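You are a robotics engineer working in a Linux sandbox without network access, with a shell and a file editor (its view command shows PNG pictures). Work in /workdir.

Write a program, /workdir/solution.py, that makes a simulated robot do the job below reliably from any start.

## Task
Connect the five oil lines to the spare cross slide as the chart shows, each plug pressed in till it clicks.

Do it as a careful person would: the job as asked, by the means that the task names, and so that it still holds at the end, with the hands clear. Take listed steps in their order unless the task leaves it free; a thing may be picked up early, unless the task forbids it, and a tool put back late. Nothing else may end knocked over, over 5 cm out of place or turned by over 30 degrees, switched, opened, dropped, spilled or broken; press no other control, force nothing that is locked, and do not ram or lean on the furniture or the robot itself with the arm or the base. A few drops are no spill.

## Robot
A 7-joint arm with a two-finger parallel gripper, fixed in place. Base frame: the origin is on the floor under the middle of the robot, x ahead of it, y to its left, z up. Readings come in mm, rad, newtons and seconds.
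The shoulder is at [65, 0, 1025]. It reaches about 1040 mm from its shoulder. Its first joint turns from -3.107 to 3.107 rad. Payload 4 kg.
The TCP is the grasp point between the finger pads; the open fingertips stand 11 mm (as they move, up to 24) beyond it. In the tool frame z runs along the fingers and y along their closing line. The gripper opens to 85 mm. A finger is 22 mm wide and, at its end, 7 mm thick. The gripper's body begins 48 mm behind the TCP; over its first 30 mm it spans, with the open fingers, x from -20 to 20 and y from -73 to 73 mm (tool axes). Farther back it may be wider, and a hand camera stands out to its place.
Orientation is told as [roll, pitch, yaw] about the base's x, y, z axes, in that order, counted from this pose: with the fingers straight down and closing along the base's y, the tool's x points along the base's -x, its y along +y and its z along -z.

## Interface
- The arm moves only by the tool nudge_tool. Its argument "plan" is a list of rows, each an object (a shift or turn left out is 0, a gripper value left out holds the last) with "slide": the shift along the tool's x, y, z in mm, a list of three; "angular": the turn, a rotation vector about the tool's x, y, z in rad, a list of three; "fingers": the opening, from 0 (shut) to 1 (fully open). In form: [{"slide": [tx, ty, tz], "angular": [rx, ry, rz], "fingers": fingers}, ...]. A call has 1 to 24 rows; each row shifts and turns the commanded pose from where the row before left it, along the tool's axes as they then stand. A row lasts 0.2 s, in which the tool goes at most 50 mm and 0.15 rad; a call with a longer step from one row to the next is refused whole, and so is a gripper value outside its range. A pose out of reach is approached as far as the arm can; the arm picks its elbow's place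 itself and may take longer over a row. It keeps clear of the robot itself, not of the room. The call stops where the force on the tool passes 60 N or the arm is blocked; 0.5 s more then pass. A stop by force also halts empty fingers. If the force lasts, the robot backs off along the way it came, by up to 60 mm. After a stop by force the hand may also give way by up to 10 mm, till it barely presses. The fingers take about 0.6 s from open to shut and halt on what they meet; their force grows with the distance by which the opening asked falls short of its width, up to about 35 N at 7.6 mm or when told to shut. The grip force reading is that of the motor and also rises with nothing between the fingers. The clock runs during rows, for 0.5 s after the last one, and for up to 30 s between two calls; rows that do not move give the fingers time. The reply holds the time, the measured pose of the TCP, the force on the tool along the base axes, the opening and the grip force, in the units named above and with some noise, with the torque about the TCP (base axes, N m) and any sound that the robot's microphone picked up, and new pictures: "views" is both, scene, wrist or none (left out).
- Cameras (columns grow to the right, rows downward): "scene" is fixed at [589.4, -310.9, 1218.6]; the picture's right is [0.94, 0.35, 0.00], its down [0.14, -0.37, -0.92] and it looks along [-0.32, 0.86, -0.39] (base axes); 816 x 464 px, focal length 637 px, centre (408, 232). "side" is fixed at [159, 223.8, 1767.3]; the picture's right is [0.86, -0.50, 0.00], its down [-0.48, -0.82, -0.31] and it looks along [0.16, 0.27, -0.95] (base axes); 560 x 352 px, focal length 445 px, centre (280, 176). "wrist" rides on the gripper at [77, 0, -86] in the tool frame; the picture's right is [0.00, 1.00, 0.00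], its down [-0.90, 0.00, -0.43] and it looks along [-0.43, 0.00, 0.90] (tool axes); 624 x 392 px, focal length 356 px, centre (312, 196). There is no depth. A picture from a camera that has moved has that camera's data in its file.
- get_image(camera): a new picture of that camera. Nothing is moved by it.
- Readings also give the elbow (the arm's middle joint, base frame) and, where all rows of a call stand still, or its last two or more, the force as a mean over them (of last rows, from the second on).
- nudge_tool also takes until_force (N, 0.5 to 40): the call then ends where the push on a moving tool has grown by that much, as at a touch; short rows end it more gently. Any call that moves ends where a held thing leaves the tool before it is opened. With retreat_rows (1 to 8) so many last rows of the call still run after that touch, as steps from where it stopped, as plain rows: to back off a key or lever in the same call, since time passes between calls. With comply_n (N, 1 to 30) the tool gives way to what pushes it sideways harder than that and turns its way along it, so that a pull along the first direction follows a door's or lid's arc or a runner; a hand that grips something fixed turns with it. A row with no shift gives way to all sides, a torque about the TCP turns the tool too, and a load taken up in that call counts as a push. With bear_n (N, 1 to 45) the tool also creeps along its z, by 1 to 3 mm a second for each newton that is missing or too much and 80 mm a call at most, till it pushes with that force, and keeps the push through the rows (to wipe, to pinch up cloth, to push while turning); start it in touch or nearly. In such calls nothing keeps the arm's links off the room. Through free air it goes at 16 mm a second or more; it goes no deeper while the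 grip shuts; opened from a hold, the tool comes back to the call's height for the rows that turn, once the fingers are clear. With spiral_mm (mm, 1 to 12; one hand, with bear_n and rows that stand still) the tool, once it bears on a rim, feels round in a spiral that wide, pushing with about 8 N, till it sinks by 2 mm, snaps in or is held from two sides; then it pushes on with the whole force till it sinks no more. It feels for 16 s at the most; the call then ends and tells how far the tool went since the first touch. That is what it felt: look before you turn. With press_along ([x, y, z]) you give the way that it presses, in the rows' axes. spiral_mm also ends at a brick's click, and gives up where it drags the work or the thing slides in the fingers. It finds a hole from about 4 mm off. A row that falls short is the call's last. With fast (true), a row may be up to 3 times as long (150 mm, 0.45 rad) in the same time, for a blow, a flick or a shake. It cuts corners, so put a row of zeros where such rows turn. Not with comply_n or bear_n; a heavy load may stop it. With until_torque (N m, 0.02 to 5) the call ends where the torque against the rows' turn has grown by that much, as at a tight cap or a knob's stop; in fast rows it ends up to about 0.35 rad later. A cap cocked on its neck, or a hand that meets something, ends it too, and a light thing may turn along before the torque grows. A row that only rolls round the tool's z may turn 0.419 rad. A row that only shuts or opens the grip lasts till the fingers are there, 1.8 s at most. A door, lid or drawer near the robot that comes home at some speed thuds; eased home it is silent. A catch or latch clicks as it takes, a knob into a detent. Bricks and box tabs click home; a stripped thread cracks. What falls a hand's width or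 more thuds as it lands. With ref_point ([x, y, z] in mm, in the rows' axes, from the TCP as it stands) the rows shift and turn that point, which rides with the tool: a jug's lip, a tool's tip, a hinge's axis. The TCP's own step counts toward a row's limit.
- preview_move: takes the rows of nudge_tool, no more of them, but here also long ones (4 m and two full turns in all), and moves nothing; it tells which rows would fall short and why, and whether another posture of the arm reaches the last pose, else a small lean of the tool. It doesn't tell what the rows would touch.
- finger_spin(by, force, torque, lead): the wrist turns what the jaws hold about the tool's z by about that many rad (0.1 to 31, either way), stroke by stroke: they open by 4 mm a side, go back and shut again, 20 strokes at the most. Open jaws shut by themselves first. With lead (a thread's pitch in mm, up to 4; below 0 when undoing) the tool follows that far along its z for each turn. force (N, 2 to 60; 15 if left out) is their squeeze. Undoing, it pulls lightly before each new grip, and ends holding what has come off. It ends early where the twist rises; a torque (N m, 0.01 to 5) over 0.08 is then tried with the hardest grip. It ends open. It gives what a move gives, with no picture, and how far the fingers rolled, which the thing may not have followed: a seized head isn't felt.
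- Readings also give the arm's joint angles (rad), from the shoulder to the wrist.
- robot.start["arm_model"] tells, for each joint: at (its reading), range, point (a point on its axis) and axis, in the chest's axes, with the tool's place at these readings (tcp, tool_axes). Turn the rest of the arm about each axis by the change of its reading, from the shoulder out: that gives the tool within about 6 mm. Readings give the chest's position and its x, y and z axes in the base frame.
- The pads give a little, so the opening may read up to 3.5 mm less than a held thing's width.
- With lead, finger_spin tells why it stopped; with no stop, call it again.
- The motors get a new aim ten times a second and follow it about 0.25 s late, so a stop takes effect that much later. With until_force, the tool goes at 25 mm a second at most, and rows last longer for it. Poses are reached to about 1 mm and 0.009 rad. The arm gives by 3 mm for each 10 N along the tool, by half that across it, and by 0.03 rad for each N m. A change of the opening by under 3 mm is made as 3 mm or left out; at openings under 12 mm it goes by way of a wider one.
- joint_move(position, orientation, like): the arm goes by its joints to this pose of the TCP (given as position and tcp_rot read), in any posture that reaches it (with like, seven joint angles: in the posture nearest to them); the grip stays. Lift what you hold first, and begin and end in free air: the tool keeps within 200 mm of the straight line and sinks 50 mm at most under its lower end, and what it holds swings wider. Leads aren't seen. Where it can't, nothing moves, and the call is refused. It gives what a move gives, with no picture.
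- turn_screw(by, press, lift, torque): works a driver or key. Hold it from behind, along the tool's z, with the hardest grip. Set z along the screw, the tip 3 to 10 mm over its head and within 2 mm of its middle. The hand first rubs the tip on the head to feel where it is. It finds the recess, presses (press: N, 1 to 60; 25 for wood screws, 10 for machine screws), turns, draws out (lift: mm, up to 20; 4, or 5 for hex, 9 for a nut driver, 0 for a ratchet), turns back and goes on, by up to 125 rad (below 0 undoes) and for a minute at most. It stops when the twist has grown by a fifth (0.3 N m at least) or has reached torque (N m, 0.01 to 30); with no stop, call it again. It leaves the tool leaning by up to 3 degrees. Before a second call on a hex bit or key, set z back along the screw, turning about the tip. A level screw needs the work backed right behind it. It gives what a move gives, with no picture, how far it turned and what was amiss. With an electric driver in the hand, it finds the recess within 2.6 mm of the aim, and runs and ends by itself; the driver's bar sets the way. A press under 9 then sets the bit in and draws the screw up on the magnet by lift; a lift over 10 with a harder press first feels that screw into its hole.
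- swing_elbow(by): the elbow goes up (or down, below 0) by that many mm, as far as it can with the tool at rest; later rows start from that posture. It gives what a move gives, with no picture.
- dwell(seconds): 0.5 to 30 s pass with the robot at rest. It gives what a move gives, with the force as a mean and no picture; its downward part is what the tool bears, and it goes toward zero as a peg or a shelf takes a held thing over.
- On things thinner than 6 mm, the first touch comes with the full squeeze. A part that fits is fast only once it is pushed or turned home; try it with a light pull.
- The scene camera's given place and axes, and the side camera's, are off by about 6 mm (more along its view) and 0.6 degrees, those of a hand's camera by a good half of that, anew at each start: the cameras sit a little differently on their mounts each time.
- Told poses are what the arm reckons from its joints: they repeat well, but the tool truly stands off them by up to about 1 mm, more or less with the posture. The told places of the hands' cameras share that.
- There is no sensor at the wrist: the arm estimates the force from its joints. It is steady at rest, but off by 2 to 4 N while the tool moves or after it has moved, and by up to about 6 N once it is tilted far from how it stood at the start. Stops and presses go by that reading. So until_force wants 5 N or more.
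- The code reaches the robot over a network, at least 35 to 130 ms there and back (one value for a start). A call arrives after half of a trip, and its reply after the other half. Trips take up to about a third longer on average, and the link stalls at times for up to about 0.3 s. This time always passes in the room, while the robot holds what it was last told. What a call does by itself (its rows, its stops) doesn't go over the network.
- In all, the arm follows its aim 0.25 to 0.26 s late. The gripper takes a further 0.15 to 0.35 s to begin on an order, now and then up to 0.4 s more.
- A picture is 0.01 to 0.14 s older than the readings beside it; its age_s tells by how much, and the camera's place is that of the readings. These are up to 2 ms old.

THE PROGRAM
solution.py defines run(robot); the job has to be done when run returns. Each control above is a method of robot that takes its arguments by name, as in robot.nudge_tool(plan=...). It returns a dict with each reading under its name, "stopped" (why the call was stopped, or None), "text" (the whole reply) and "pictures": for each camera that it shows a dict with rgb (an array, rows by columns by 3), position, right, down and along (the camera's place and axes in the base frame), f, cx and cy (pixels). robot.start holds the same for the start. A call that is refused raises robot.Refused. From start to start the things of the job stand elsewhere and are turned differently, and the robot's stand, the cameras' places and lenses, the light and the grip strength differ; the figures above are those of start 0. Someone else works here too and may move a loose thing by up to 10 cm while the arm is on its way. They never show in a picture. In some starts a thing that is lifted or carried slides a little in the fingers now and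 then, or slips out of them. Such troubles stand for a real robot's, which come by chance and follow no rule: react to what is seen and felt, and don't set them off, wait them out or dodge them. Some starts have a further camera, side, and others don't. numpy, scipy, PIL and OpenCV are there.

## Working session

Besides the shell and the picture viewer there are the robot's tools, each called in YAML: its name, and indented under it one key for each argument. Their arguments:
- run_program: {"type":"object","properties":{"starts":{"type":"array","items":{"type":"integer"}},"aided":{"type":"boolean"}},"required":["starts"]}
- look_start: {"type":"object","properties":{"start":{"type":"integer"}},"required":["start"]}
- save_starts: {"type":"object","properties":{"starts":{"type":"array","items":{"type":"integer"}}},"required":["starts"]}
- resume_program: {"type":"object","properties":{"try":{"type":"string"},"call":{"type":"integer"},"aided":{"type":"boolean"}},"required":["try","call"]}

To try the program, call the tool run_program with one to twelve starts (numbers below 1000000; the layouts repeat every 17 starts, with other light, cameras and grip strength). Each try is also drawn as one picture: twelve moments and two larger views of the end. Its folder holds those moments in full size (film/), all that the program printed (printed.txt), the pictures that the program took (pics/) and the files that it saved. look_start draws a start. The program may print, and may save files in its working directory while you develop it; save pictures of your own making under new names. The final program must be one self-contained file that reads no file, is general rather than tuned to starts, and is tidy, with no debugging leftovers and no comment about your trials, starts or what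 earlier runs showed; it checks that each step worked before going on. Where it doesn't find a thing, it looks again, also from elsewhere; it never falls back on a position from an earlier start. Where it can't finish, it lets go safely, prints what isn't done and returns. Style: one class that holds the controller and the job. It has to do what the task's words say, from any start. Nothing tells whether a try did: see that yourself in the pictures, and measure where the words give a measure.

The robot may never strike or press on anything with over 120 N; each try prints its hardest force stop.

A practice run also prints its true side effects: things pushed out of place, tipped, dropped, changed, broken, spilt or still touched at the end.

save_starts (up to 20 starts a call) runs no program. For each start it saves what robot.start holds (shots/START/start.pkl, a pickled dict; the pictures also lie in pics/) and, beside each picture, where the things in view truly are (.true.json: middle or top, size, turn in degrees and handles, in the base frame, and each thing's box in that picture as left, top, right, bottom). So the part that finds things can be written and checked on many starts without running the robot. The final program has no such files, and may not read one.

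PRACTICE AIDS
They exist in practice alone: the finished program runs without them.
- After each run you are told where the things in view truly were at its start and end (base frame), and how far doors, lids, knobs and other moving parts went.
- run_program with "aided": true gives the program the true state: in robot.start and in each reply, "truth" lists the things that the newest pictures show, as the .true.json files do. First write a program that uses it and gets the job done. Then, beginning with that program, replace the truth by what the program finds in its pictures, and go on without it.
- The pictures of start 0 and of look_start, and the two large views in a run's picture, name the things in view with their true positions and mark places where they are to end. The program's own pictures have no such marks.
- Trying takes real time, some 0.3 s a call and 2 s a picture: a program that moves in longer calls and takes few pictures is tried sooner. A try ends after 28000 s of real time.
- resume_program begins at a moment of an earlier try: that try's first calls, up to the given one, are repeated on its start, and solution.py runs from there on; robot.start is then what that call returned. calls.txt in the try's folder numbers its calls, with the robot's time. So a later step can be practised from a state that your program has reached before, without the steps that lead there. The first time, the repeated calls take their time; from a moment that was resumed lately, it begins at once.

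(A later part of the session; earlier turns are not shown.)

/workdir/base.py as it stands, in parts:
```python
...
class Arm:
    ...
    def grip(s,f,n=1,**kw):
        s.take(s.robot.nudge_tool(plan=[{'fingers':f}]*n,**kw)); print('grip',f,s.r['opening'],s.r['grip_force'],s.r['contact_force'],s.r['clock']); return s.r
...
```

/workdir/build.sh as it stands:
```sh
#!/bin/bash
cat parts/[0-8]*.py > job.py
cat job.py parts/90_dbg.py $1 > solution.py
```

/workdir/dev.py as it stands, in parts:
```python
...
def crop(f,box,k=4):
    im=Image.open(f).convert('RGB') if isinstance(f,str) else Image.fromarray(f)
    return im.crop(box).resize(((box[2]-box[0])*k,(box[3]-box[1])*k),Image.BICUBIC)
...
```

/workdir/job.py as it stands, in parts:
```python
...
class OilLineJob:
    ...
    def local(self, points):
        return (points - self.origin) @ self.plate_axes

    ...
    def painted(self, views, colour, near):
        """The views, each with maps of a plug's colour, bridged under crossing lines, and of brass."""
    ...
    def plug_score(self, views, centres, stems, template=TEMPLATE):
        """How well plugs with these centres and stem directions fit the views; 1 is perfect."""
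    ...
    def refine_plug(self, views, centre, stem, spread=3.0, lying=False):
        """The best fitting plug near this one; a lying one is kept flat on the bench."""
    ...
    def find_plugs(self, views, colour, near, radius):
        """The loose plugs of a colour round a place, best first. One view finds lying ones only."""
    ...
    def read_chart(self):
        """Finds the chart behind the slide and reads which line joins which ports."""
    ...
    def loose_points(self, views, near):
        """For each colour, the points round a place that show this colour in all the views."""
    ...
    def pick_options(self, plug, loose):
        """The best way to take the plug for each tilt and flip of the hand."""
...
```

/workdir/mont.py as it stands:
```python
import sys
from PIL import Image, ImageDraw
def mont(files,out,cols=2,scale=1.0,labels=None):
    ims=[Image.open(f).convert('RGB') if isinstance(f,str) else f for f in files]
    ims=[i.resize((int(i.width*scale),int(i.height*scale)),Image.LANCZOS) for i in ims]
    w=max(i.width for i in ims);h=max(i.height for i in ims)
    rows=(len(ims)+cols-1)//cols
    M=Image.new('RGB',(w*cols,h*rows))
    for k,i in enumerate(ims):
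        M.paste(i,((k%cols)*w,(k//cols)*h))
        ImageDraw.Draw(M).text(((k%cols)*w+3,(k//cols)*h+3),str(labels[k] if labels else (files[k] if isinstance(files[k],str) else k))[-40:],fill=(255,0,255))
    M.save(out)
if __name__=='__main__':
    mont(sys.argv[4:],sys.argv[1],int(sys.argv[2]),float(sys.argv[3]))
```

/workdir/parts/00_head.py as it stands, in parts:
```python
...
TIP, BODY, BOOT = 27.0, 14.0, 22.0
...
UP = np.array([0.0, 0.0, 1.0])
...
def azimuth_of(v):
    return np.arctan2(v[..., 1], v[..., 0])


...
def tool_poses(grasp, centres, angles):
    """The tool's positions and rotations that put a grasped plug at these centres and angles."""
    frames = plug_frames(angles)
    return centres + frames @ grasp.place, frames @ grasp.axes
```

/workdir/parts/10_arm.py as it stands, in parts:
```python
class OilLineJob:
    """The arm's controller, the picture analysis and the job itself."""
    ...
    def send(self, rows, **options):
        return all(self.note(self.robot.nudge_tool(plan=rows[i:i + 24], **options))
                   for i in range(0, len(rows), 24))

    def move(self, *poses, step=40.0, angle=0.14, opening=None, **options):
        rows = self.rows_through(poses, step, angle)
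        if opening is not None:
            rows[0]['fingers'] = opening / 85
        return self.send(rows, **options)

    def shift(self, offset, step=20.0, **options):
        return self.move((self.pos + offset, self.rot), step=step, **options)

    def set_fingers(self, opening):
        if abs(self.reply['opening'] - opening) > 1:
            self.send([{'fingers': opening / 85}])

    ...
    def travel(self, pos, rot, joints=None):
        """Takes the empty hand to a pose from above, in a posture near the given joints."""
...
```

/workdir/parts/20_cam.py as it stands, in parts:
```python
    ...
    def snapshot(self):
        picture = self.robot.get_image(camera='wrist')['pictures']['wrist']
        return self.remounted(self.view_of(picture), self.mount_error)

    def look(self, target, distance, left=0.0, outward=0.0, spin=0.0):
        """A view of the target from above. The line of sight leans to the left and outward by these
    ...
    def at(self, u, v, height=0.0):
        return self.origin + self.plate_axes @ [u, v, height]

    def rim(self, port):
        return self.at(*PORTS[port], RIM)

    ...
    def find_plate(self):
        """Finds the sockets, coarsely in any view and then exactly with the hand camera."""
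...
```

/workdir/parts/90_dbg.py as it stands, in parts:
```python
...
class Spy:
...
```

```bash
cd /workdir && cat parts/35_chart.py parts/40_plan.py parts/90_dbg.py dv.py
```

```text
    # ---------------------------------------------------------------- chart

    def on_sheet(self, stands, places):
        """Base-frame points of places on the sheet, for rows of stands (u, v, 200 * heading)."""
        heading = azimuth_of(self.plate_axes[:, 0]) + stands[:, 2:] / 200
        rise = np.cos(SHEET_LEAN) * UP + np.sin(SHEET_LEAN) * level(heading + np.pi / 2)
        foot = self.origin + stands[:, None, :2] @ self.plate_axes[:, :2].T
        return foot + places[:, :1] * level(heading) + places[:, 1:] * rise

    def find_sheet(self, view):
        """The stand at which the sheet's outline best fits a bright area, and how well."""
        pale = view.image.min(2)
        pale = cv2.GaussianBlur(cv2.morphologyEx(pale, cv2.MORPH_CLOSE, np.ones((9, 9), np.uint8)), (0, 0), 1)
        across, up = np.linspace(-0.45, 0.45, 8) * SHEET_WIDTH, np.linspace(0.05, 0.95, 6) * SHEET_HEIGHT
        outline = np.array([(x, y, 0, n) for x in across for y, n in ((0, 1), (SHEET_HEIGHT, -1))]
                           + [(-n * SHEET_WIDTH / 2, y, n, 0) for y in up for n in (-1, 1)])

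        def contrast(stands, gap):
            inside, outside = (
                sample(pale, project(view, self.on_sheet(stands, outline[:, :2] + step * outline[:, 2:])))
                for step in (gap, -gap))
            return ((outside > 0) * np.clip((inside - outside) / (inside + 0.05), -0.2, 0.5)).mean(1) * 2

        stands = np.mgrid[-300:300:14.0, 130:480:14.0, -130:131:13.0].reshape(3, -1).T
        stand = stands[np.argmax(contrast(stands, 14))]
        return self.climb(lambda x: contrast(x, 2) + contrast(x, 5), stand, 6.0)

    def read_diagram(self, view, stand):
        """Each colour's two ports, as the diagram's strokes join them; None if they are unclear."""
        pairs = [a + b for a in '12345' for b in 'ABCDE']
        strokes = np.array([np.linspace(DIAGRAM[a], DIAGRAM[b], 20)[3:-3] for a, b in pairs])
        pixels = project(view, self.on_sheet(stand[None], strokes.reshape(-1, 2))).reshape(25, -1, 2)
        lines = {}
        for colour in ('red', 'blue', 'yellow', 'green'):
            paint = cv2.dilate(self.paint(view, colour, 500), np.ones((3, 3), np.uint8))
            cover = sample(paint, pixels).mean(1)
            if cover.max() < 0.45 or np.sort(cover)[-2] > 0.8 * cover.max():
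                return None
            lines[colour] = pairs[np.argmax(cover)]
        lines['white'] = ''.join(port for port in PORTS if port not in ''.join(lines.values()))
        return lines if len(lines['white']) == 2 else None

    def read_chart(self):
        """Finds the chart behind the slide and reads which line joins which ports."""
        for u, v, outward in ((0, 240, 0.3), (0, 280, 0.5), (-150, 260, 0.4), (150, 260, 0.4)):
            view = self.look(self.at(u, v, 60), 580, outward=outward)
            stand, contrast = self.find_sheet(view)
            self.lines = self.read_diagram(view, stand) if contrast > 0.7 else None
            if self.lines:
                self.chart_stand = stand
                return
        raise RuntimeError('the chart could not be read')

    # ------------------------------------------------------------ obstacles

    def fixed_points(self):
        """Points along the edges of the blocks, the sockets and the seated plugs."""
        points = []
        for u0, u1, v0, v1, top in BLOCKS:
            corners = np.array([(u0, v0, top), (u1, v0, top), (u1, v1, top), (u0, v1, top), (u0, v0, top)])
            points += [np.linspace(a, b, int(abs(b - a).max() / 5) + 2) for a, b in zip(corners, corners[1:])]
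        ring = level(np.arange(8) * np.pi / 4)
        for port, place in PORTS.items():
            rings = [(10, 0)] + [(9.3, 9), (9.3, 18), (9.3, 28), (3, 36)] * (port in self.seated)
            points += [(*place, RIM + height) + radius * ring for radius, height in rings]
        return self.origin + np.concatenate(points) @ self.plate_axes.T

    def arch_points(self):
        """Points along the arches in which the finished lines stand, and up from other seated plugs."""
        t = np.linspace(0, 1, 30)[:, None]
        points = [np.zeros((0, 3))]
        for ports in (self.lines or {}).values():
            ends = [self.rim(port) + (BODY + BOOT) * UP for port in ports if port in self.seated]
            if len(ends) == 2:
                points.append(ends[0] + (ends[1] - ends[0]) * t * t * (3 - 2 * t) + 460 * t * (1 - t) * UP)
            elif ends:
                points.append(ends[0] + 50 * t[::4] * UP)
        return np.concatenate(points)

    def loose_points(self, views, near):
        """For each colour, the points round a place that show this colour in all the views."""
        steps, heights = np.arange(-110, 111, 2.0), np.arange(2, 110, 2.0)
        points = np.stack(np.meshgrid(near[0] + steps, near[1] + steps, self.origin[2] + heights), -1)
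        points = points.reshape(len(steps), -1, 3).astype(np.float32)
        shown = np.full(points.shape[:2], 255, np.uint8)
        for view in views:
            distance = np.linalg.norm(near - view.place)
            labels = sum((self.paint(view, colour, distance) > 0.4).astype(np.uint8) << i
                         for i, colour in enumerate(COLOURS))
            shown &= cv2.remap(labels, project(view, points).astype(np.float32), None, cv2.INTER_NEAREST)
        clouds = {colour: points[shown >> i & 1 > 0] for i, colour in enumerate(COLOURS)}
        return {colour: cloud[cloud[:, 2] > self.ground(cloud, 3) + 1] for colour, cloud in clouds.items()}

    def hazard(self, pos, rot, opening, loose=()):
        """For each tool pose, the risk of meeting something: 0 if clear, 1 if brushing, 10 if blocked."""
        boxes = hand_boxes(opening)
        corners = np.array([corner for low, high in boxes[1:] for corner in product(*zip(low, high))])
        corners = pos[:, None] + np.concatenate([corners, corners * [1, -1, 1]]) @ np.swapaxes(rot, 1, 2)
        room = np.minimum((corners[..., 2] - self.ground(corners)).min(1),
                          box_distances(boxes[1:], pos, rot, self.fixed_points()).min(1))
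        if self.chart_stand is not None:
            foot, right, top = self.on_sheet(self.chart_stand[None], np.array([[0, 0], [1, 0], [0, 1]]))[0]
            across, behind = right - foot, np.cross(right - foot, foot - top)
            outside = np.max([abs((corners - foot) @ across) - SHEET_WIDTH / 2, -(corners - foot) @ behind,
                              corners[..., 2] - foot[2] - SHEET_HEIGHT * np.cos(SHEET_LEAN)], 0)
            room = np.minimum(room, outside.min(1) - 12)
        risk = 10 * (room < 0.5) + np.exp(-np.maximum(room, 0) / 1.5)
        near = box_distances(boxes, pos, rot, self.arch_points())
        risk += 2 * ramp(near[:, :3].min(1), 12, 0) + 2 * ramp(near[:, 3:].min(1), 10, -25)
        if len(loose):
            near = box_distances(boxes, pos, rot, loose)
            risk += (2.5 * np.exp(-np.maximum(near[:, :3].min(1), -1) / 1.5)
                     + 1.5 * ramp(near[:, 3:].min(1), 3, -15))
        return risk

    # ------------------------------------------------------------- planning

    def pick_options(self, plug, loose):
        """The best way to take the plug for each tilt and flip of the hand."""
        axis = np.clip((loose - plug.centre) @ plug.stem, -BOOT - 20, TIP)
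        loose = loose[np.linalg.norm(loose - plug.centre - axis[:, None] * plug.stem, axis=1)
                      > np.where(abs(axis) < BODY + 4, 12.5, 7)]
        loose = loose[np.argsort(np.linalg.norm(loose - plug.centre, axis=1))[::1 + len(loose) // 900]]
        heading, dip = azimuth_of(plug.stem), -np.arcsin(plug.stem[2])
        rolls = [0] if plug.lying else [0, -0.5, 0.5] + [-1, 1, -1.6, 1.6, -2.3, 2.3, 3.1] * (dip > 0.8)
        options = []
        for tilt, flip in product(np.radians([35, 45, 55, 65, 75, 85]), (1, -1)):
            ways = []
            for roll, depth, (opening, aside) in product(
                    rolls, (6.3, 4.0), ((33, 0), (25, 0), (29, -3.2), (29, 3.2))):
                grasp = make_grasp(tilt, flip, depth)
                angles = np.array([heading, dip, roll])
                pos, rot = tool_poses(grasp, plug.centre, angles)
                approach = pos + aside * rot[:, 1] - np.array([[0], [40], [100]]) * rot[:, 2]
                risk = (self.hazard(approach, np.array([rot] * 3), opening, loose).max()
                        + 1.5 * np.exp((abs(aside) + 9.25 - opening / 2) / 2) + 0.5 * (6.3 - depth) + 0.3 * abs(roll))
                ways.append(SimpleNamespace(**vars(grasp), angles=angles, pos=approach[0], rot=rot,
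                                            opening=opening, risk=risk))
                if risk < 0.45:
                    break
            options.append(min(ways, key=lambda way: way.risk))
        return [option for option in options if option.risk < 10]

    def entry_options(self, grasp, port):
        """For each heading from which the hand could press the plug into the port: (risk, heading)."""
        headings = azimuth_of(self.plate_axes[:, 0]) + np.radians(np.arange(0, 360, 15))
        risks = []
        for out, height in ((0, 0), (0, 20), (35, 25), (70, 30), (70, 110)):
            centres = self.rim(port) + (BODY + height) * UP + out * level(headings)
            poses = tool_poses(grasp, centres, np.c_[headings, np.tile([np.pi / 2, 0], (len(headings), 1))])
            elbow = self.posture(*poses)[:, 3]
            risks.append(self.hazard(*poses, 24) + 10 * (abs(elbow - 1.35) > 1.13))
        return [(risk, heading) for risk, heading in zip(np.max(risks, 0), headings) if risk < 10]

    @staticmethod
    def path_along(route, start_angles, end_angles):
        """Plug centres and angles along a route. Its rows: centre, share of the turn, share of the dip."""
        route = np.array(route, float)
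        angles = start_angles + (end_angles - start_angles) * route[:, [3, 4, 4]]
        nodes = np.c_[route[:, :3], angles]
        lengths = np.maximum(np.linalg.norm(np.diff(nodes[:, :3], axis=0), axis=1) / 70,
                             np.linalg.norm(np.diff(angles, axis=0), axis=1) / 0.35)
        counts = 1 + (lengths * min(1, (22 - len(nodes)) / lengths.sum())).astype(int)
        path = np.concatenate([np.linspace(a, b, n + 1)[1:] for a, b, n in zip(nodes, nodes[1:], counts)])
        return path[:, :3], path[:, 3:]

    def plans(self, plugs, loose, goals, anchor=None):
        """Ways to take one of the plugs to a goal, safest first. For a grasp, goals gives the choices
        as (risk, final angles, routes); anchor is the port that holds the line's other end."""
        choices = [(grasp.risk + risk + 0.4 * abs(grasp.tilt - 0.85) + 0.2 * (grasp.flip < 0),
                    plug, grasp, angles, routes)
                   for plug in plugs for grasp in self.pick_options(plug, loose)
                   for risk, angles, routes in goals(plug, grasp)]
        drafts = []
        for risk, plug, grasp, end, routes in sorted(choices, key=lambda choice: choice[0])[:40]:
            yaw = wrap(end[0] - grasp.angles[0])
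            for route, yaw in product(routes, [yaw] + [yaw - 2 * np.pi * np.sign(yaw)] * (abs(yaw) > 2)):
                centres, angles = self.path_along([(*plug.centre, 0, 0), *route], grasp.angles,
                                                  np.array([grasp.angles[0] + yaw, *end[1:]]))
                pos, rot = tool_poses(grasp, centres, angles)
                joints, margin = self.best_posture(np.r_[[grasp.pos], pos], np.r_[[grasp.rot], rot])
                stems = plug_frames(angles)[..., 0]
                cost = (risk + 3 * ramp(margin, 0.3, -0.2) + 0.15 * abs(yaw)
                        + np.linalg.norm(np.diff(centres, axis=0), axis=1).sum() / 600)
                if anchor:
                    span = np.linalg.norm(centres - 55 * stems - self.rim(anchor) - 70 * UP, axis=1)
                    cost += 10 * ramp(span.max(), LINE_LENGTH - 110, LINE_LENGTH - 55)
                if margin > -0.3:
                    drafts.append(SimpleNamespace(plug=plug, grasp=grasp, centres=centres, angles=angles,
                                                  pos=pos, rot=rot, stems=stems, joints=joints, cost=cost))
        plans = []
        for plan in sorted(drafts, key=lambda draft: draft.cost)[:250]:
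            if len(plans) > 5 and plan.cost > plans[5].cost:
                break
            tips = (plan.centres + TIP * plan.stems)[1:-1]
            arches = np.linalg.norm(tips[:, None] - self.arch_points(), axis=2).min(initial=99)
            plan.cost += (0.7 * self.hazard(plan.pos[1:], plan.rot[1:], 19).max() + ramp(arches, 25, 5)
                          + 5 * (tips[:, 2] < self.ground(tips, 12) + 6).any())
            plans = sorted(plans + [plan], key=lambda plan: plan.cost)
        return [plan for plan in plans if plan.cost < 12]



import pickle, time
class Spy:
    def __init__(s, robot): s.r = robot; s.start = robot.start; s.Refused = robot.Refused; s.log = []; s.n = 0; s.npic=0
    def __getattr__(s, name):
        def call(**kw):
            try: r = getattr(s.r, name)(**kw)
            except s.Refused as e: print('   ! REFUSED', s.n, name, str(e)[:300], str({k: np.round(v, 2).tolist() for k, v in kw.items() if k != 'plan'})); raise
            s.n += 1; s.last = r
            if name == 'get_image': s.npic += 1
            if name != 'preview_move' and name != 'get_image':
                short = [k for k in r if k.startswith('out of')]
                if r.get('stopped') or short or r.get('heard'): print('   !', s.n, name, r.get('heard') or '', (r.get('stopped') or '')[:70], 'SHORT' if short else '', r['position'], r['contact_force'], np.round(r['joint angles'], 1) if short else '')
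            return r
        return call
import pickle,glob,os,sys,json,time
from PIL import Image
from mont import mont
exec(open('job.py').read())
np.set_printoptions(suppress=True,linewidth=170,precision=2)
START=pickle.load(open('shots/0/start.pkl','rb'))
def job(d=None):
    J=OilLineJob(SimpleNamespace(start=START))
    if d: J.origin=d['origin']; J.plate_axes=d['axes']; J.mount_error=d['mount']
    return J
def surveys():
    for f in sorted(glob.glob('runs/01[34]_*/survey.pkl')):
        d=pickle.load(open(f,'rb')); J=job(d)
        for v in d['views']: v['view']=J.remounted(J.view_of(v['pic']),J.mount_error)
        d['name']=f.split('/')[1]; yield J,d
def true_plugs(truth,colour):
    return [(np.array(t['centre'],float),level(np.radians(t['yaw']+90.))) for t in truth if t['name']==colour+' plug']
def u8(im): return (np.clip(im,0,1)*255).astype(np.uint8)
def zoom(view,P,r=40,k=3):
    c=project(view,P).round().astype(int); im=Image.fromarray(u8(view.image)).crop((c[0]-r,c[1]-r,c[0]+r,c[1]+r)); return im.resize((2*r*k,2*r*k),Image.BICUBIC)
def overlay(view,plugs,P,r=60,k=3,maps=None,pts=None):
    c=project(view,P).round().astype(int)
    img=view.image if maps is None else np.dstack([maps[...,0],maps[...,1],view.image.mean(2)*.6])
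    im=np.array(Image.fromarray(u8(img)).crop((c[0]-r,c[1]-r,c[0]+r,c[1]+r)).resize((int(2*r*k),int(2*r*k)),Image.BICUBIC))
    f=lambda X:tuple((((project(view,X)-c+r+.5)*k-.5)).round().astype(int).tolist())
    for X in (pts if pts is not None else []): cv2.circle(im,f(X),0,(0,255,255),-1)
    for p in plugs:
        n=unit(np.cross(p.stem,p.centre-view.place)); Q=[p.centre+a*p.stem+b*n for a,b in((-22,0),(-14,0),(-14,8.8),(14,8.8),(14,3),(27,3),(27,-3),(14,-3),(14,-8.8),(-14,-8.8),(-14,0))]
        cv2.polylines(im,[np.array([f(q) for q in Q])],False,(255,0,255),1); cv2.putText(im,f'{100*p.score:.0f}',f(p.centre),0,.4,(0,255,255))
    return Image.fromarray(im)
if os.path.exists('tmp/m1.png'): os.remove('tmp/m1.png')
CHART={'red': '1B', 'blue': '2A', 'yellow': '3E', 'green': '4D', 'white': '5C'}
```

```bash
cd /workdir && cat old/hack.py; cat e7.py e6.py; cat t11.py; ls runs; cat show.py mont.py
```

```text
HUE={'red':0,'yellow':50,'green':135,'blue':218}
def lying(pic,colour,c,z=748,half=70):
    g=np.mgrid[-half:half:0.5,-half:half:0.5]; P=np.stack([c[0]+g[0],c[1]+g[1],0*g[0]+z+2],-1)
    uv=(project(pic,P)-.5).astype(np.float32); im=cv2.remap(pic['rgb'],uv[...,0],uv[...,1],cv2.INTER_LINEAR)
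    h=cv2.cvtColor(im.astype(np.float32)/255,cv2.COLOR_RGB2HSV)
    if colour=='white': m=(h[...,2]>0.6)&(h[...,1]<0.2)
    else: m=(abs((h[...,0]-HUE[colour]+180)%360-180)<(8 if colour=='yellow' else 25))&(h[...,1]>(0.68 if colour=='blue' else 0.5))
    m=m.astype(np.uint8); b=cv2.morphologyEx(m,cv2.MORPH_OPEN,cv2.getStructuringElement(2,(21,21)))
    n,lab,st,cc=cv2.connectedComponentsWithStats(b); k=1+np.argmin(np.hypot(*(cc[1:]-2*half).T))
    Q=P[lab==k][:,:2]; c=Q.mean(0); s=np.linalg.svd(Q-c,full_matrices=False)[2][0]
    d=P[(m>0)&(b==0)][:,:2]-c; a=d@s; l=abs(d@[-s[1],s[0]])
    if ((a>27)&(a<40)&(l<8)).sum()>((a<-27)&(a>-40)&(l<8)).sum(): s=-s
    return np.array([*c,z]),np.array([*s,0])
PORTS={'1':(-72,0),'2':(-36,0),'3':(0,0),'4':(36,0),'5':(72,0),'A':(-95,80),'B':(-52,130),'C':(0,80),'D':(52,130),'E':(95,80)}
CT=np.column_stack([[0,1,0],[-0.902,0,-0.4318],[-0.4318,0,0.902]])
def campose(target,look,y,dist):
    look=unit(look); y=unit(y-np.dot(y,look)*look); R=np.column_stack([y,np.cross(look,y),look])@CT.T
    return target-dist*look-R@np.array([77,0,-86.]),R
def tool_at(az,pitch,al):
    # stem heading az, pitch below horizontal
    s=hdir(az)*np.cos(pitch)-UP*np.sin(pitch); return tool_for(s,np.cross(hdir(az),UP),al)
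def hold(al): return np.array([-11,0,24.3])+6.5*np.array([np.cos(al),0,-np.sin(al)])
def pick(A,P,az,al):
    R=tool_at(az,0,al); T=P-R@hold(al)
    A.go([(T+[0,0,70],R)],fingers=0.38); A.go([(T+[0,0,6],R)],step=20); A.go([(T,R)],step=3,until_force=8); A.grip(0)
    A.go([(T+[0,0,30],R)],step=15)
def carry(A,way,al):
    # way: list of (P,az,pitch); interpolated
    poses=[]
    for (P,a,b),(Q,c,d) in zip(way,way[1:]):
        n=int(np.ceil(max(np.linalg.norm(Q-P)/22,abs(c-a)/.09,abs(d-b)/.09,1)))
        for t in np.arange(1,n+1)/n:
            R=tool_at(a+(c-a)*t,b+(d-b)*t,al); poses.append((P+(Q-P)*t-R@hold(al),R))
    return not A.go(poses)['stopped']
def insert(A,S,al):
    R=A.cR; T=S+27*UP-R@hold(al); w=unit(R[:,2]*[1,1,0]); y=R[:,1]
    for dw,dy in [(0,0),(-1.2,0),(1.2,0),(0,1.2),(0,-1.2),(-1.2,1.2),(-1.2,-1.2),(1.2,1.2),(1.2,-1.2),(-2.4,0),(2.4,0),(0,2.4),(0,-2.4)]:
        q=T+dw*w+dy*y; A.go([(q+3*UP,R)],step=5); A.go([(q-7*UP,R)],step=2); e=A.p-T
        print('  tap',dw,dy,'->',round(e@w,1),round(e@y,1),round(e[2],1),A.r['contact_force'][2])
        if e[2]<-1.5 and A.r["contact_force"][2]<9: break
    else: raise RuntimeError('no hole')
    q=np.array([A.p[0],A.p[1],q[2]-7])
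    for k in range(12):
        q=q-3*UP; A.go([(q,R)],step=1.5)
        if A.r.get('heard'): break
    print('  in',(A.p-T).round(1),A.r['contact_force'])
    A.go([(A.p+0,R)],step=5); A.grip(0.33); A.go([(A.p-60*R[:,2],R)],step=20)
def truth(A,colour): return [np.array(t['centre']) for t in A.r['truth'] if t['name']==colour+' plug']

def second(A,colour,c):
    u=hdir(np.radians(-45))
    A.go([(A.p+60*UP,A.cR)]); A.go([campose(c,-UP,u,260)],views='wrist',fingers=1); plugs(A.r,colour)
    c=min(truth(A,colour),key=lambda p:np.linalg.norm(p-c)); P,s=lying(A.r['pictures']['wrist'],colour,c,c[2]); az=np.arctan2(s[1],s[0]); print(P.round(1),np.degrees(az).round(1))
    return c-2.5*s,az
def run(robot):
    S=Spy(robot); J=OilLineJob(S); print(J.joints,J.pos)
    J.in_reach=lambda *p: False
    P=np.array([125.5,660.5,748.])
    J.look(P,330,-0.42,0.1); print(J.joints,J.pos)
def run(robot):
    S=Spy(robot); J=OilLineJob(S); out={'views':[]}
    snap=J.snapshot
    def snapshot():
        v=snap(); out['views'].append(dict(tag=tag,pic=S.last['pictures']['wrist'],truth=S.last.get('truth'),joints=J.joints)); return v
    J.snapshot=snapshot; tag='plate'
    J.find_plate(); print(J.origin.round(1),np.degrees(azimuth_of(J.plate_axes[:,0])).round(2),J.mount_error.round(4),J.reply['clock'])
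    out.update(origin=J.origin,axes=J.plate_axes,mount=J.mount_error)
    tag='wide'
    for u in (-330,280): J.look(J.at(u,90),520)
    T={(t['name'],tuple(t['centre'])) for v in out['views'] for t in v['truth'] if 'plug' in t['name']}
    for c in ('white','green','blue','yellow','red')[int(J.origin[0])%2::2]+('white',)*(int(J.origin[0])%2):
        P=np.mean([p for n,p in T if c in n],0); tag=c
        for lean in ((0.42,0.1),(-0.42,0.1)): J.look(P,330,*lean)
    pickle.dump(out,open('survey.pkl','wb')); print(J.reply['clock'],S.n)
from dv import *
for J,d in surveys():
    if d['name'][9:] not in ('0','22','19'): continue
    J.lines=CHART; J.chart_stand=np.array([0,230,0.]); print(d['name'])
    for port in 'E3D45CA21B':
        t=time.time(); s=''
        for flip in (1,-1):
            for tilt in (35,45,55,65,75,85):
                o=J.entry_options(make_grasp(np.radians(tilt),flip),port)
                ok=[h for r,h in o if r<0.6]
                best=min(o,default=(99,0))
                s+=f" {len(ok)}@{np.degrees(wrap(best[1]+np.pi/4)):.0f}" if ok else f" ({best[0]:.1f})"
            s+=' |'
        print(port,s,f'{time.time()-t:.1f}s'); J.seated.add(port)
002_start0
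003_start0
004_start0
005_start0
006_start0
007_start0
008_start0
009_start0
010_start0
011_start0
012_start0
013_start0
013_start1
014_start19
014_start20
014_start22
014_start24
014_start26
014_start28
014_start30
014_start32
014_start33
015_start30
016_start30
from dev import *
import sys
d=sorted(glob.glob('runs/*'))[-1] if len(sys.argv)<2 or sys.argv[1]=='-' else glob.glob(f'runs/{int(sys.argv[1]):03d}_*')[0]
w=sorted(glob.glob(d+'/pics/*wrist.png')); s=sorted(glob.glob(d+'/pics/*scene.png')); ims=[]
for a in sys.argv[2:]:
    if a[0]=='s': ims.append(crop(s[int(a[1:])],(330,150,690,420),2).resize((520,390),Image.LANCZOS))
    if a[0]=='w': ims.append(Image.open(w[int(a[1:])]).resize((520,327),Image.LANCZOS))
mont(ims,'tmp/m1.png',3,1,sys.argv[2:])
import sys
from PIL import Image, ImageDraw
def mont(files,out,cols=2,scale=1.0,labels=None):
    ims=[Image.open(f).convert('RGB') if isinstance(f,str) else f for f in files]
    ims=[i.resize((int(i.width*scale),int(i.height*scale)),Image.LANCZOS) for i in ims]
    w=max(i.width for i in ims);h=max(i.height for i in ims)
    rows=(len(ims)+cols-1)//cols
    M=Image.new('RGB',(w*cols,h*rows))
    for k,i in enumerate(ims):
        M.paste(i,((k%cols)*w,(k//cols)*h))
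        ImageDraw.Draw(M).text(((k%cols)*w+3,(k//cols)*h+3),str(labels[k] if labels else (files[k] if isinstance(files[k],str) else k))[-40:],fill=(255,0,255))
    M.save(out)
if __name__=='__main__':
    mont(sys.argv[4:],sys.argv[1],int(sys.argv[2]),float(sys.argv[3]))
```

View /workdir/start0/pics/000_scene.png

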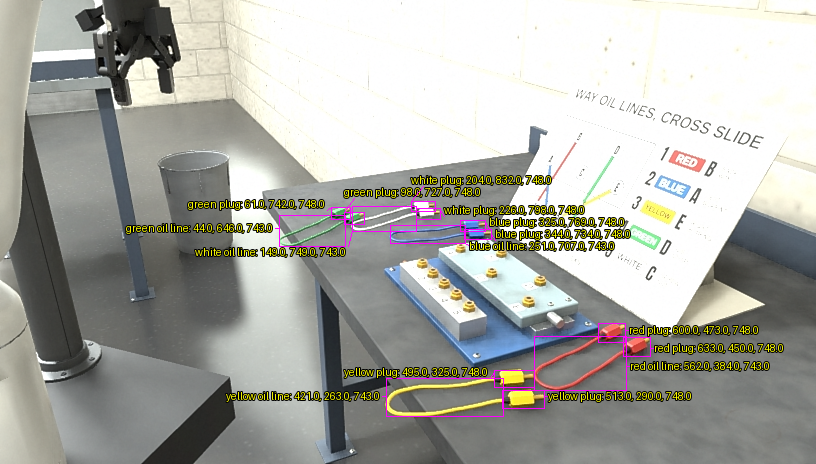

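```bash
cd /workdir && cat > parts/50_act.py <<'EOF'

    # ------------------------------------------------------------- handling

    def inspect(self, colour, near, radius=100):
        """Looks closely at a place: the colour's loose plugs, and points on all loose things."""
        views = [self.look(near, 300, *lean) for lean in ((0.4, 0), (0, 0.4), (-0.4, 0))]
        plugs = [plug for plug in self.find_plugs(views, colour, near, radius) if plug.score > 0.55
                 and all(np.linalg.norm(plug.centre - self.rim(port) - BODY * UP) > 14 for port in self.seated)]
        plugs = [plug for plug in plugs[:2] if plug.score > plugs[0].score - 0.15]
        middle = np.mean([plug.centre for plug in plugs], 0) if plugs else near
        return SimpleNamespace(colour=colour, views=views, plugs=plugs, loose=self.loose_points(views, middle))

    def look_again(self, scene, plug):
        """The plug's pose from where the hand now stands; None if it is no longer there."""
        views = self.painted(scene.views + [self.snapshot()], scene.colour, plug.centre)
        if plug.lying:
            fresh = self.refine_plug(views[-1:], plug.centre, plug.stem, 2.0, lying=True)
        else:
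            fresh = self.refine_plug(views + views[-1:] * 2, plug.centre, plug.stem, 1.5)
        score = self.plug_score(views[-1:], fresh.centre[None], fresh.stem[None])[0]
        print('  again', (fresh.centre - plug.centre).round(1), round(float(score), 2))  # DBG
        return fresh if score > 0.4 and np.linalg.norm(fresh.centre - plug.centre) < 6 else None

    def holds_plug(self):
        return 13.5 < self.reply['opening'] < 20.5 and self.reply['grip_force'] > 10

    def close_on(self, pos, rot):
        """Goes down along the fingers to a pose, feeling its way at the end, and shuts the grip."""
        self.move((pos - 45 * rot[:, 2], rot), step=25.0)
        if not self.move((pos, rot), step=5.0, until_force=9):
            self.shift(UP * 1.0)
        if np.linalg.norm(self.pos - pos) > 4:
            return False
        return self.send([{'fingers': 0.0}])

    def let_go(self, opening=28):
        """Opens the fingers a little and draws them back."""
        self.set_fingers(opening)
        self.shift(-70 * self.rot[:, 2])
EOF
cat > e8.py <<'EOF'
def run(robot):
    S=Spy(robot); J=OilLineJob(S); np.set_printoptions(suppress=True,precision=1,linewidth=150)
    J.find_plate(); J.read_chart(); print(J.origin,J.lines,J.chart_stand)
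    tr=lambda c:[np.array(t['centre']) for t in S.last['truth'] if t['name']==c+' plug']
    J.look(J.at(280,90),520); near=np.mean(tr('yellow'),0)
    t=time.process_time(); sc=J.inspect('yellow',near); print([(p.centre,round(p.score,2),p.lying) for p in sc.plugs],{c:len(v) for c,v in sc.loose.items()},time.process_time()-t)
    plug=sc.plugs[0]; loose=np.concatenate(list(sc.loose.values()))
    t=time.process_time(); ops=J.pick_options(plug,loose); print([(round(np.degrees(o.tilt)),o.flip,o.opening,round(o.risk,1)) for o in ops],time.process_time()-t)
    g=[o for o in ops if o.flip==1 and abs(o.tilt-0.785)<.01][0]
    J.travel(g.pos-100*g.rot[:,2],g.rot); J.set_fingers(g.opening)
    p=J.look_again(sc,plug); ang=np.array([azimuth_of(p.stem),0,0]); pos,rot=tool_poses(g,p.centre,ang)
    print(J.close_on(pos,rot),J.reply['opening'],J.reply['grip_force'],J.pos-pos,S.n)
    def go(c,a,**k):
        J.move(tool_poses(g,c,np.array(a)),step=25.,angle=.1,**k)
    def rep(c):
        robot.dwell(seconds=2); r=robot.get_image(camera='scene'); print([J.local(np.array(t['centre']))-J.local(c) for t in r['truth'] if t['name']=='yellow plug'])
    go(p.centre+40*UP,ang); c=J.at(200,0,400); h=np.pi/4; go(c,[h,0,0]); rep(c)
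    for d in (30,60,75,90): go(c,[h,np.radians(d),0]); rep(c)
    go(c,[h,np.radians(45),0]); go(c,[h+np.pi/2,np.radians(45),0]); go(c,[h+np.pi,np.radians(45),0]); c=J.at(260,20,300); go(c,[h+np.pi,np.radians(70),0]); rep(c)
    c=J.at(240,60,150); go(c,[h+np.pi,np.radians(70),0]); rep(c)
    c=J.rim('E')+40*UP; go(c,[h+np.pi,np.radians(90),0]); rep(c); J.snapshot()
    print(S.n, J.pos, J.joints)
EOF
./build.sh e8.py; echo ok
```

```text
ok
```

run_program:
  starts: [0]
  aided: true

```text
start 0: the program crashed; ended at 32 s after 33 calls; force stops 0; side effects: none; picture: runs/017_start0/film.png
truly, at the start (base frame, mm): red oil line middle [562.0, 384.0, 743.0]; red plug middle [600.0, 473.0, 748.0], turned -35.0 degrees; red plug middle [633.0, 450.0, 748.0], turned -35.0 degrees; blue oil line middle [251.0, 707.0, 743.0]; blue plug middle [325.0, 769.0, 748.0], turned -62.0 degrees; blue plug middle [344.0, 734.0, 748.0], turned -62.0 degrees; yellow oil line middle [421.0, 263.0, 743.0]; yellow plug middle [495.0, 325.0, 748.0], turned -62.0 degrees; yellow plug middle [513.0, 290.0, 748.0], turned -62.0 degrees; green oil line middle [44.0, 646.0, 743.0]; green plug middle [61.0, 742.0, 748.0], turned -22.0 degrees; green plug middle [98.0, 727.0, 748.0], turned -22.0 degrees; white oil line middle [149.0, 749.0, 743.0]; white plug middle [204.0, 832.0, 748.0], turned -57.0 degrees; white plug middle [226.0, 798.0, 748.0], turned -57.0 degrees
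truly, at the end (base frame, mm): red oil line middle [562.0, 384.0, 743.0]; red plug middle [600.0, 473.0, 748.0], turned -35.0 degrees; red plug middle [633.0, 450.0, 748.0], turned -35.0 degrees; blue oil line middle [251.0, 707.0, 743.0]; blue plug middle [325.0, 769.0, 748.0], turned -62.0 degrees; blue plug middle [344.0, 734.0, 748.0], turned -62.0 degrees; yellow oil line middle [421.0, 263.0, 743.0]; yellow plug middle [495.0, 325.0, 748.0], turned -62.0 degrees; yellow plug middle [513.0, 290.0, 748.0], turned -62.0 degrees; green oil line middle [44.0, 646.0, 743.0]; green plug middle [61.0, 742.0, 748.0], turned -22.0 degrees; green plug middle [98.0, 727.0, 748.0], turned -22.0 degrees; white oil line middle [149.0, 749.0, 743.0]; white plug middle [204.0, 832.0, 748.0], turned -57.0 degrees; white plug middle [226.0, 798.0, 748.0], turned -57.0 degrees; oil line chart middle [590.0, 713.0, 873.0], turned -44.0 degrees
[363.2 462.2 740.3] {'red': '1B', 'blue': '2A', 'yellow': '3E', 'green': '4D', 'white': '5C'} [-14.4 240.4   4.4]
[(array([492.9, 323.2, 747.1]), np.float64(0.87), False), (array([510.7, 289.3, 748.3]), np.float64(0.82), True)] {'red': 781, 'blue': 14512, 'yellow': 3079, 'green': 0, 'white': 2140} 1.4747202330000002
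Traceback (most recent call last):
  File "solution.py", line 853, in run
    t=time.process_time(); ops=J.pick_options(plug,loose); print([(round(np.degrees(o.tilt)),o.flip,o.opening,round(o.risk,1)) for o in ops],time.process_time()-t)
                               ~~~~~~~~~~~~~~^^^^^^^^^^^^
  File "solution.py", line 714, in pick_options
    rolls = [0] if plug.lying else [0, -0.5, 0.5] + [-1, 1, -1.6, 1.6, -2.3, 2.3, 3.1] * (dip > 0.8)
                                                    ~~~~~~~~~~~~~~~~~~~~~~~~~~~~~~~~~~~^~~~~~~~~~~~~
TypeError: can't multiply sequence by non-int of type 'numpy.bool'
```

```bash
cd /workdir && sed -i 's/\* (dip > 0.8)/* int(dip > 0.8)/; s/\* (abs(yaw) > 2))/* int(abs(yaw) > 2))/' parts/40_plan.py && ./build.sh e8.py; ls runs/017_start0 runs/017_start0/pics | head -40
```

```text
runs/017_start0:
calls.txt
film
film.png
pics
printed.txt
solution.py

runs/017_start0/pics:
000_scene.json
000_scene.png
000_side.json
000_side.png
000_wrist.json
000_wrist.png
003_wrist.json
003_wrist.png
007_wrist.json
007_wrist.png
010_wrist.json
010_wrist.png
014_wrist.json
014_wrist.png
017_wrist.json
017_wrist.png
021_wrist.json
021_wrist.png
024_wrist.json
024_wrist.png
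028_wrist.json
028_wrist.png
031_wrist.json
031_wrist.png
035_wrist.json
035_wrist.png
038_wrist.json
038_wrist.png
```

run_program:
  starts: [0]
  aided: true

```text
start 0: the program ran to its end; ended at 102 s after 70 calls; force stops 0; side effects: ol yellow line is still touched; picture: runs/018_start0/film.png
truly, at the start (base frame, mm): red oil line middle [562.0, 384.0, 743.0]; red plug middle [600.0, 473.0, 748.0], turned -35.0 degrees; red plug middle [633.0, 450.0, 748.0], turned -35.0 degrees; blue oil line middle [251.0, 707.0, 743.0]; blue plug middle [325.0, 769.0, 748.0], turned -62.0 degrees; blue plug middle [344.0, 734.0, 748.0], turned -62.0 degrees; yellow oil line middle [421.0, 263.0, 743.0]; yellow plug middle [495.0, 325.0, 748.0], turned -62.0 degrees; yellow plug middle [513.0, 290.0, 748.0], turned -62.0 degrees; green oil line middle [44.0, 646.0, 743.0]; green plug middle [61.0, 742.0, 748.0], turned -22.0 degrees; green plug middle [98.0, 727.0, 748.0], turned -22.0 degrees; white oil line middle [149.0, 749.0, 743.0]; white plug middle [204.0, 832.0, 748.0], turned -57.0 degrees; white plug middle [226.0, 798.0, 748.0], turned -57.0 degrees
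truly, at the end (base frame, mm): red oil line middle [562.0, 384.0, 743.0]; red plug middle [600.0, 473.0, 748.0], turned -35.0 degrees; red plug middle [633.0, 450.0, 748.0], turned -35.0 degrees; blue oil line middle [251.0, 707.0, 743.0]; blue plug middle [325.0, 769.0, 748.0], turned -62.0 degrees; blue plug middle [344.0, 734.0, 748.0], turned -62.0 degrees; yellow oil line middle [554.0, 464.0, 810.0]; yellow plug middle [488.0, 452.0, 826.0], turned 164.0 degrees; yellow plug middle [584.0, 360.0, 750.0], turned 148.0 degrees; green oil line middle [44.0, 646.0, 743.0]; green plug middle [61.0, 742.0, 748.0], turned -22.0 degrees; green plug middle [98.0, 727.0, 748.0], turned -22.0 degrees; white oil line middle [149.0, 749.0, 743.0]; white plug middle [204.0, 832.0, 748.0], turned -57.0 degrees; white plug middle [226.0, 798.0, 748.0], turned -57.0 degrees; oil line chart middle [590.0, 713.0, 873.0], turned -44.0 degrees
[363.  462.3 740.3] {'red': '1B', 'blue': '2A', 'yellow': '3E', 'green': '4D', 'white': '5C'} [-14.6 240.5   4.2]
[(array([492.9, 323.3, 748.3]), np.float64(0.84), True), (array([511.6, 288. , 748.3]), np.float64(0.82), True)] {'red': 793, 'blue': 14726, 'yellow': 3132, 'green': 0, 'white': 2226} 1.585696232
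[(35, 1, 25, np.float64(5.7)), (45, 1, 25, np.float64(5.7)), (45, -1, 25, np.float64(5.7)), (55, 1, 25, np.float64(5.7)), (55, -1, 25, np.float64(5.7)), (65, 1, 33, np.float64(5.9)), (65, -1, 33, np.float64(5.9)), (75, 1, 33, np.float64(5.9)), (75, -1, 33, np.float64(5.9)), (85, 1, 33, np.float64(6.3)), (85, -1, 33, np.float64(6.3))] 0.2025590949999998
  again [-0.6  0.1  0. ] 0.89
True 18.5 34.5 [-0.   0.   0.3] 41
[array([ 0.3,  3.5, -1.3]), array([  -8.1,  -60.1, -289.3])]
[array([-1.1,  2.1, -2.3]), array([  16.6,  -70.7, -266.3])]
   ! 45 nudge_tool   SHORT [507.7, 324.0, 1161.6] [0.3, 0.2, -0.5] [ 0.7  0.7  0.1  0.4  3.1 -2.  -3. ]
[array([ 0.3,  0.7, -3.3]), array([   3.9,  -62.2, -257.3])]
   ! 46 nudge_tool   SHORT [507.8, 324.0, 1161.5] [0.4, 0.2, -0.4] [ 0.7  0.7  0.1  0.4  3.1 -2.  -3. ]
[array([ 0.3,  0.7, -3.3]), array([   3.9,  -62.2, -257.3])]
   ! 47 nudge_tool   SHORT [506.7, 323.6, 1162.5] [0.6, 0.5, -0.3] [ 0.7  0.7  0.1  0.4  3.1 -2.  -3. ]
[array([-0.4, -0. , -2.3]), array([   3.9,  -62.2, -257.3])]
[array([-0.3, -0.8, -2.3]), array([  -3.9,   52.2, -245.3])]
[array([-0.2,  0.1, -3.3]), array([  -2.3,   23.5, -136.3])]
[array([ 0.5,  1.2, -3.3]), array([133.5,   4.2, -79.3])]
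54 [474.4 438.1 841.6] [ 0.4  0.8 -0.6  2.1  2.4  0.6  0.9]
```

```bash
cd /workdir && tail -8 runs/018_start0/calls.txt | cut -c1-200; ls runs/018_start0/pics | grep png | tr '\n' ' '; python3 -c "
from mont import mont
import glob
w=sorted(glob.glob('runs/018_start0/pics/*wrist.png')); s=sorted(glob.glob('runs/018_start0/pics/*scene.png'))
from PIL import Image
mont([w[9],w[11],w[12],w[-1],Image.open(s[1]).crop((192,0,816,392)),Image.open(s[-1]).crop((192,72,816,464))],'tmp/m1.png',2,1,list('abcdef'))"
```

```text
63 91.6 s get_image
64 93.8 s nudge_tool
65 96.4 s dwell
66 96.5 s get_image
67 99.0 s nudge_tool
68 101.6 s dwell
69 101.7 s get_image
70 101.8 s get_image
000_scene.png 000_side.png 000_wrist.png 003_wrist.png 007_wrist.png 010_wrist.png 013_wrist.png 017_wrist.png 020_wrist.png 024_wrist.png 027_wrist.png 031_wrist.png 034_wrist.png 037_wrist.png 044_wrist.png 054_scene.png 057_scene.png 061_scene.png 064_scene.png 067_scene.png 074_scene.png 077_scene.png 081_scene.png 082_wrist.png 
```

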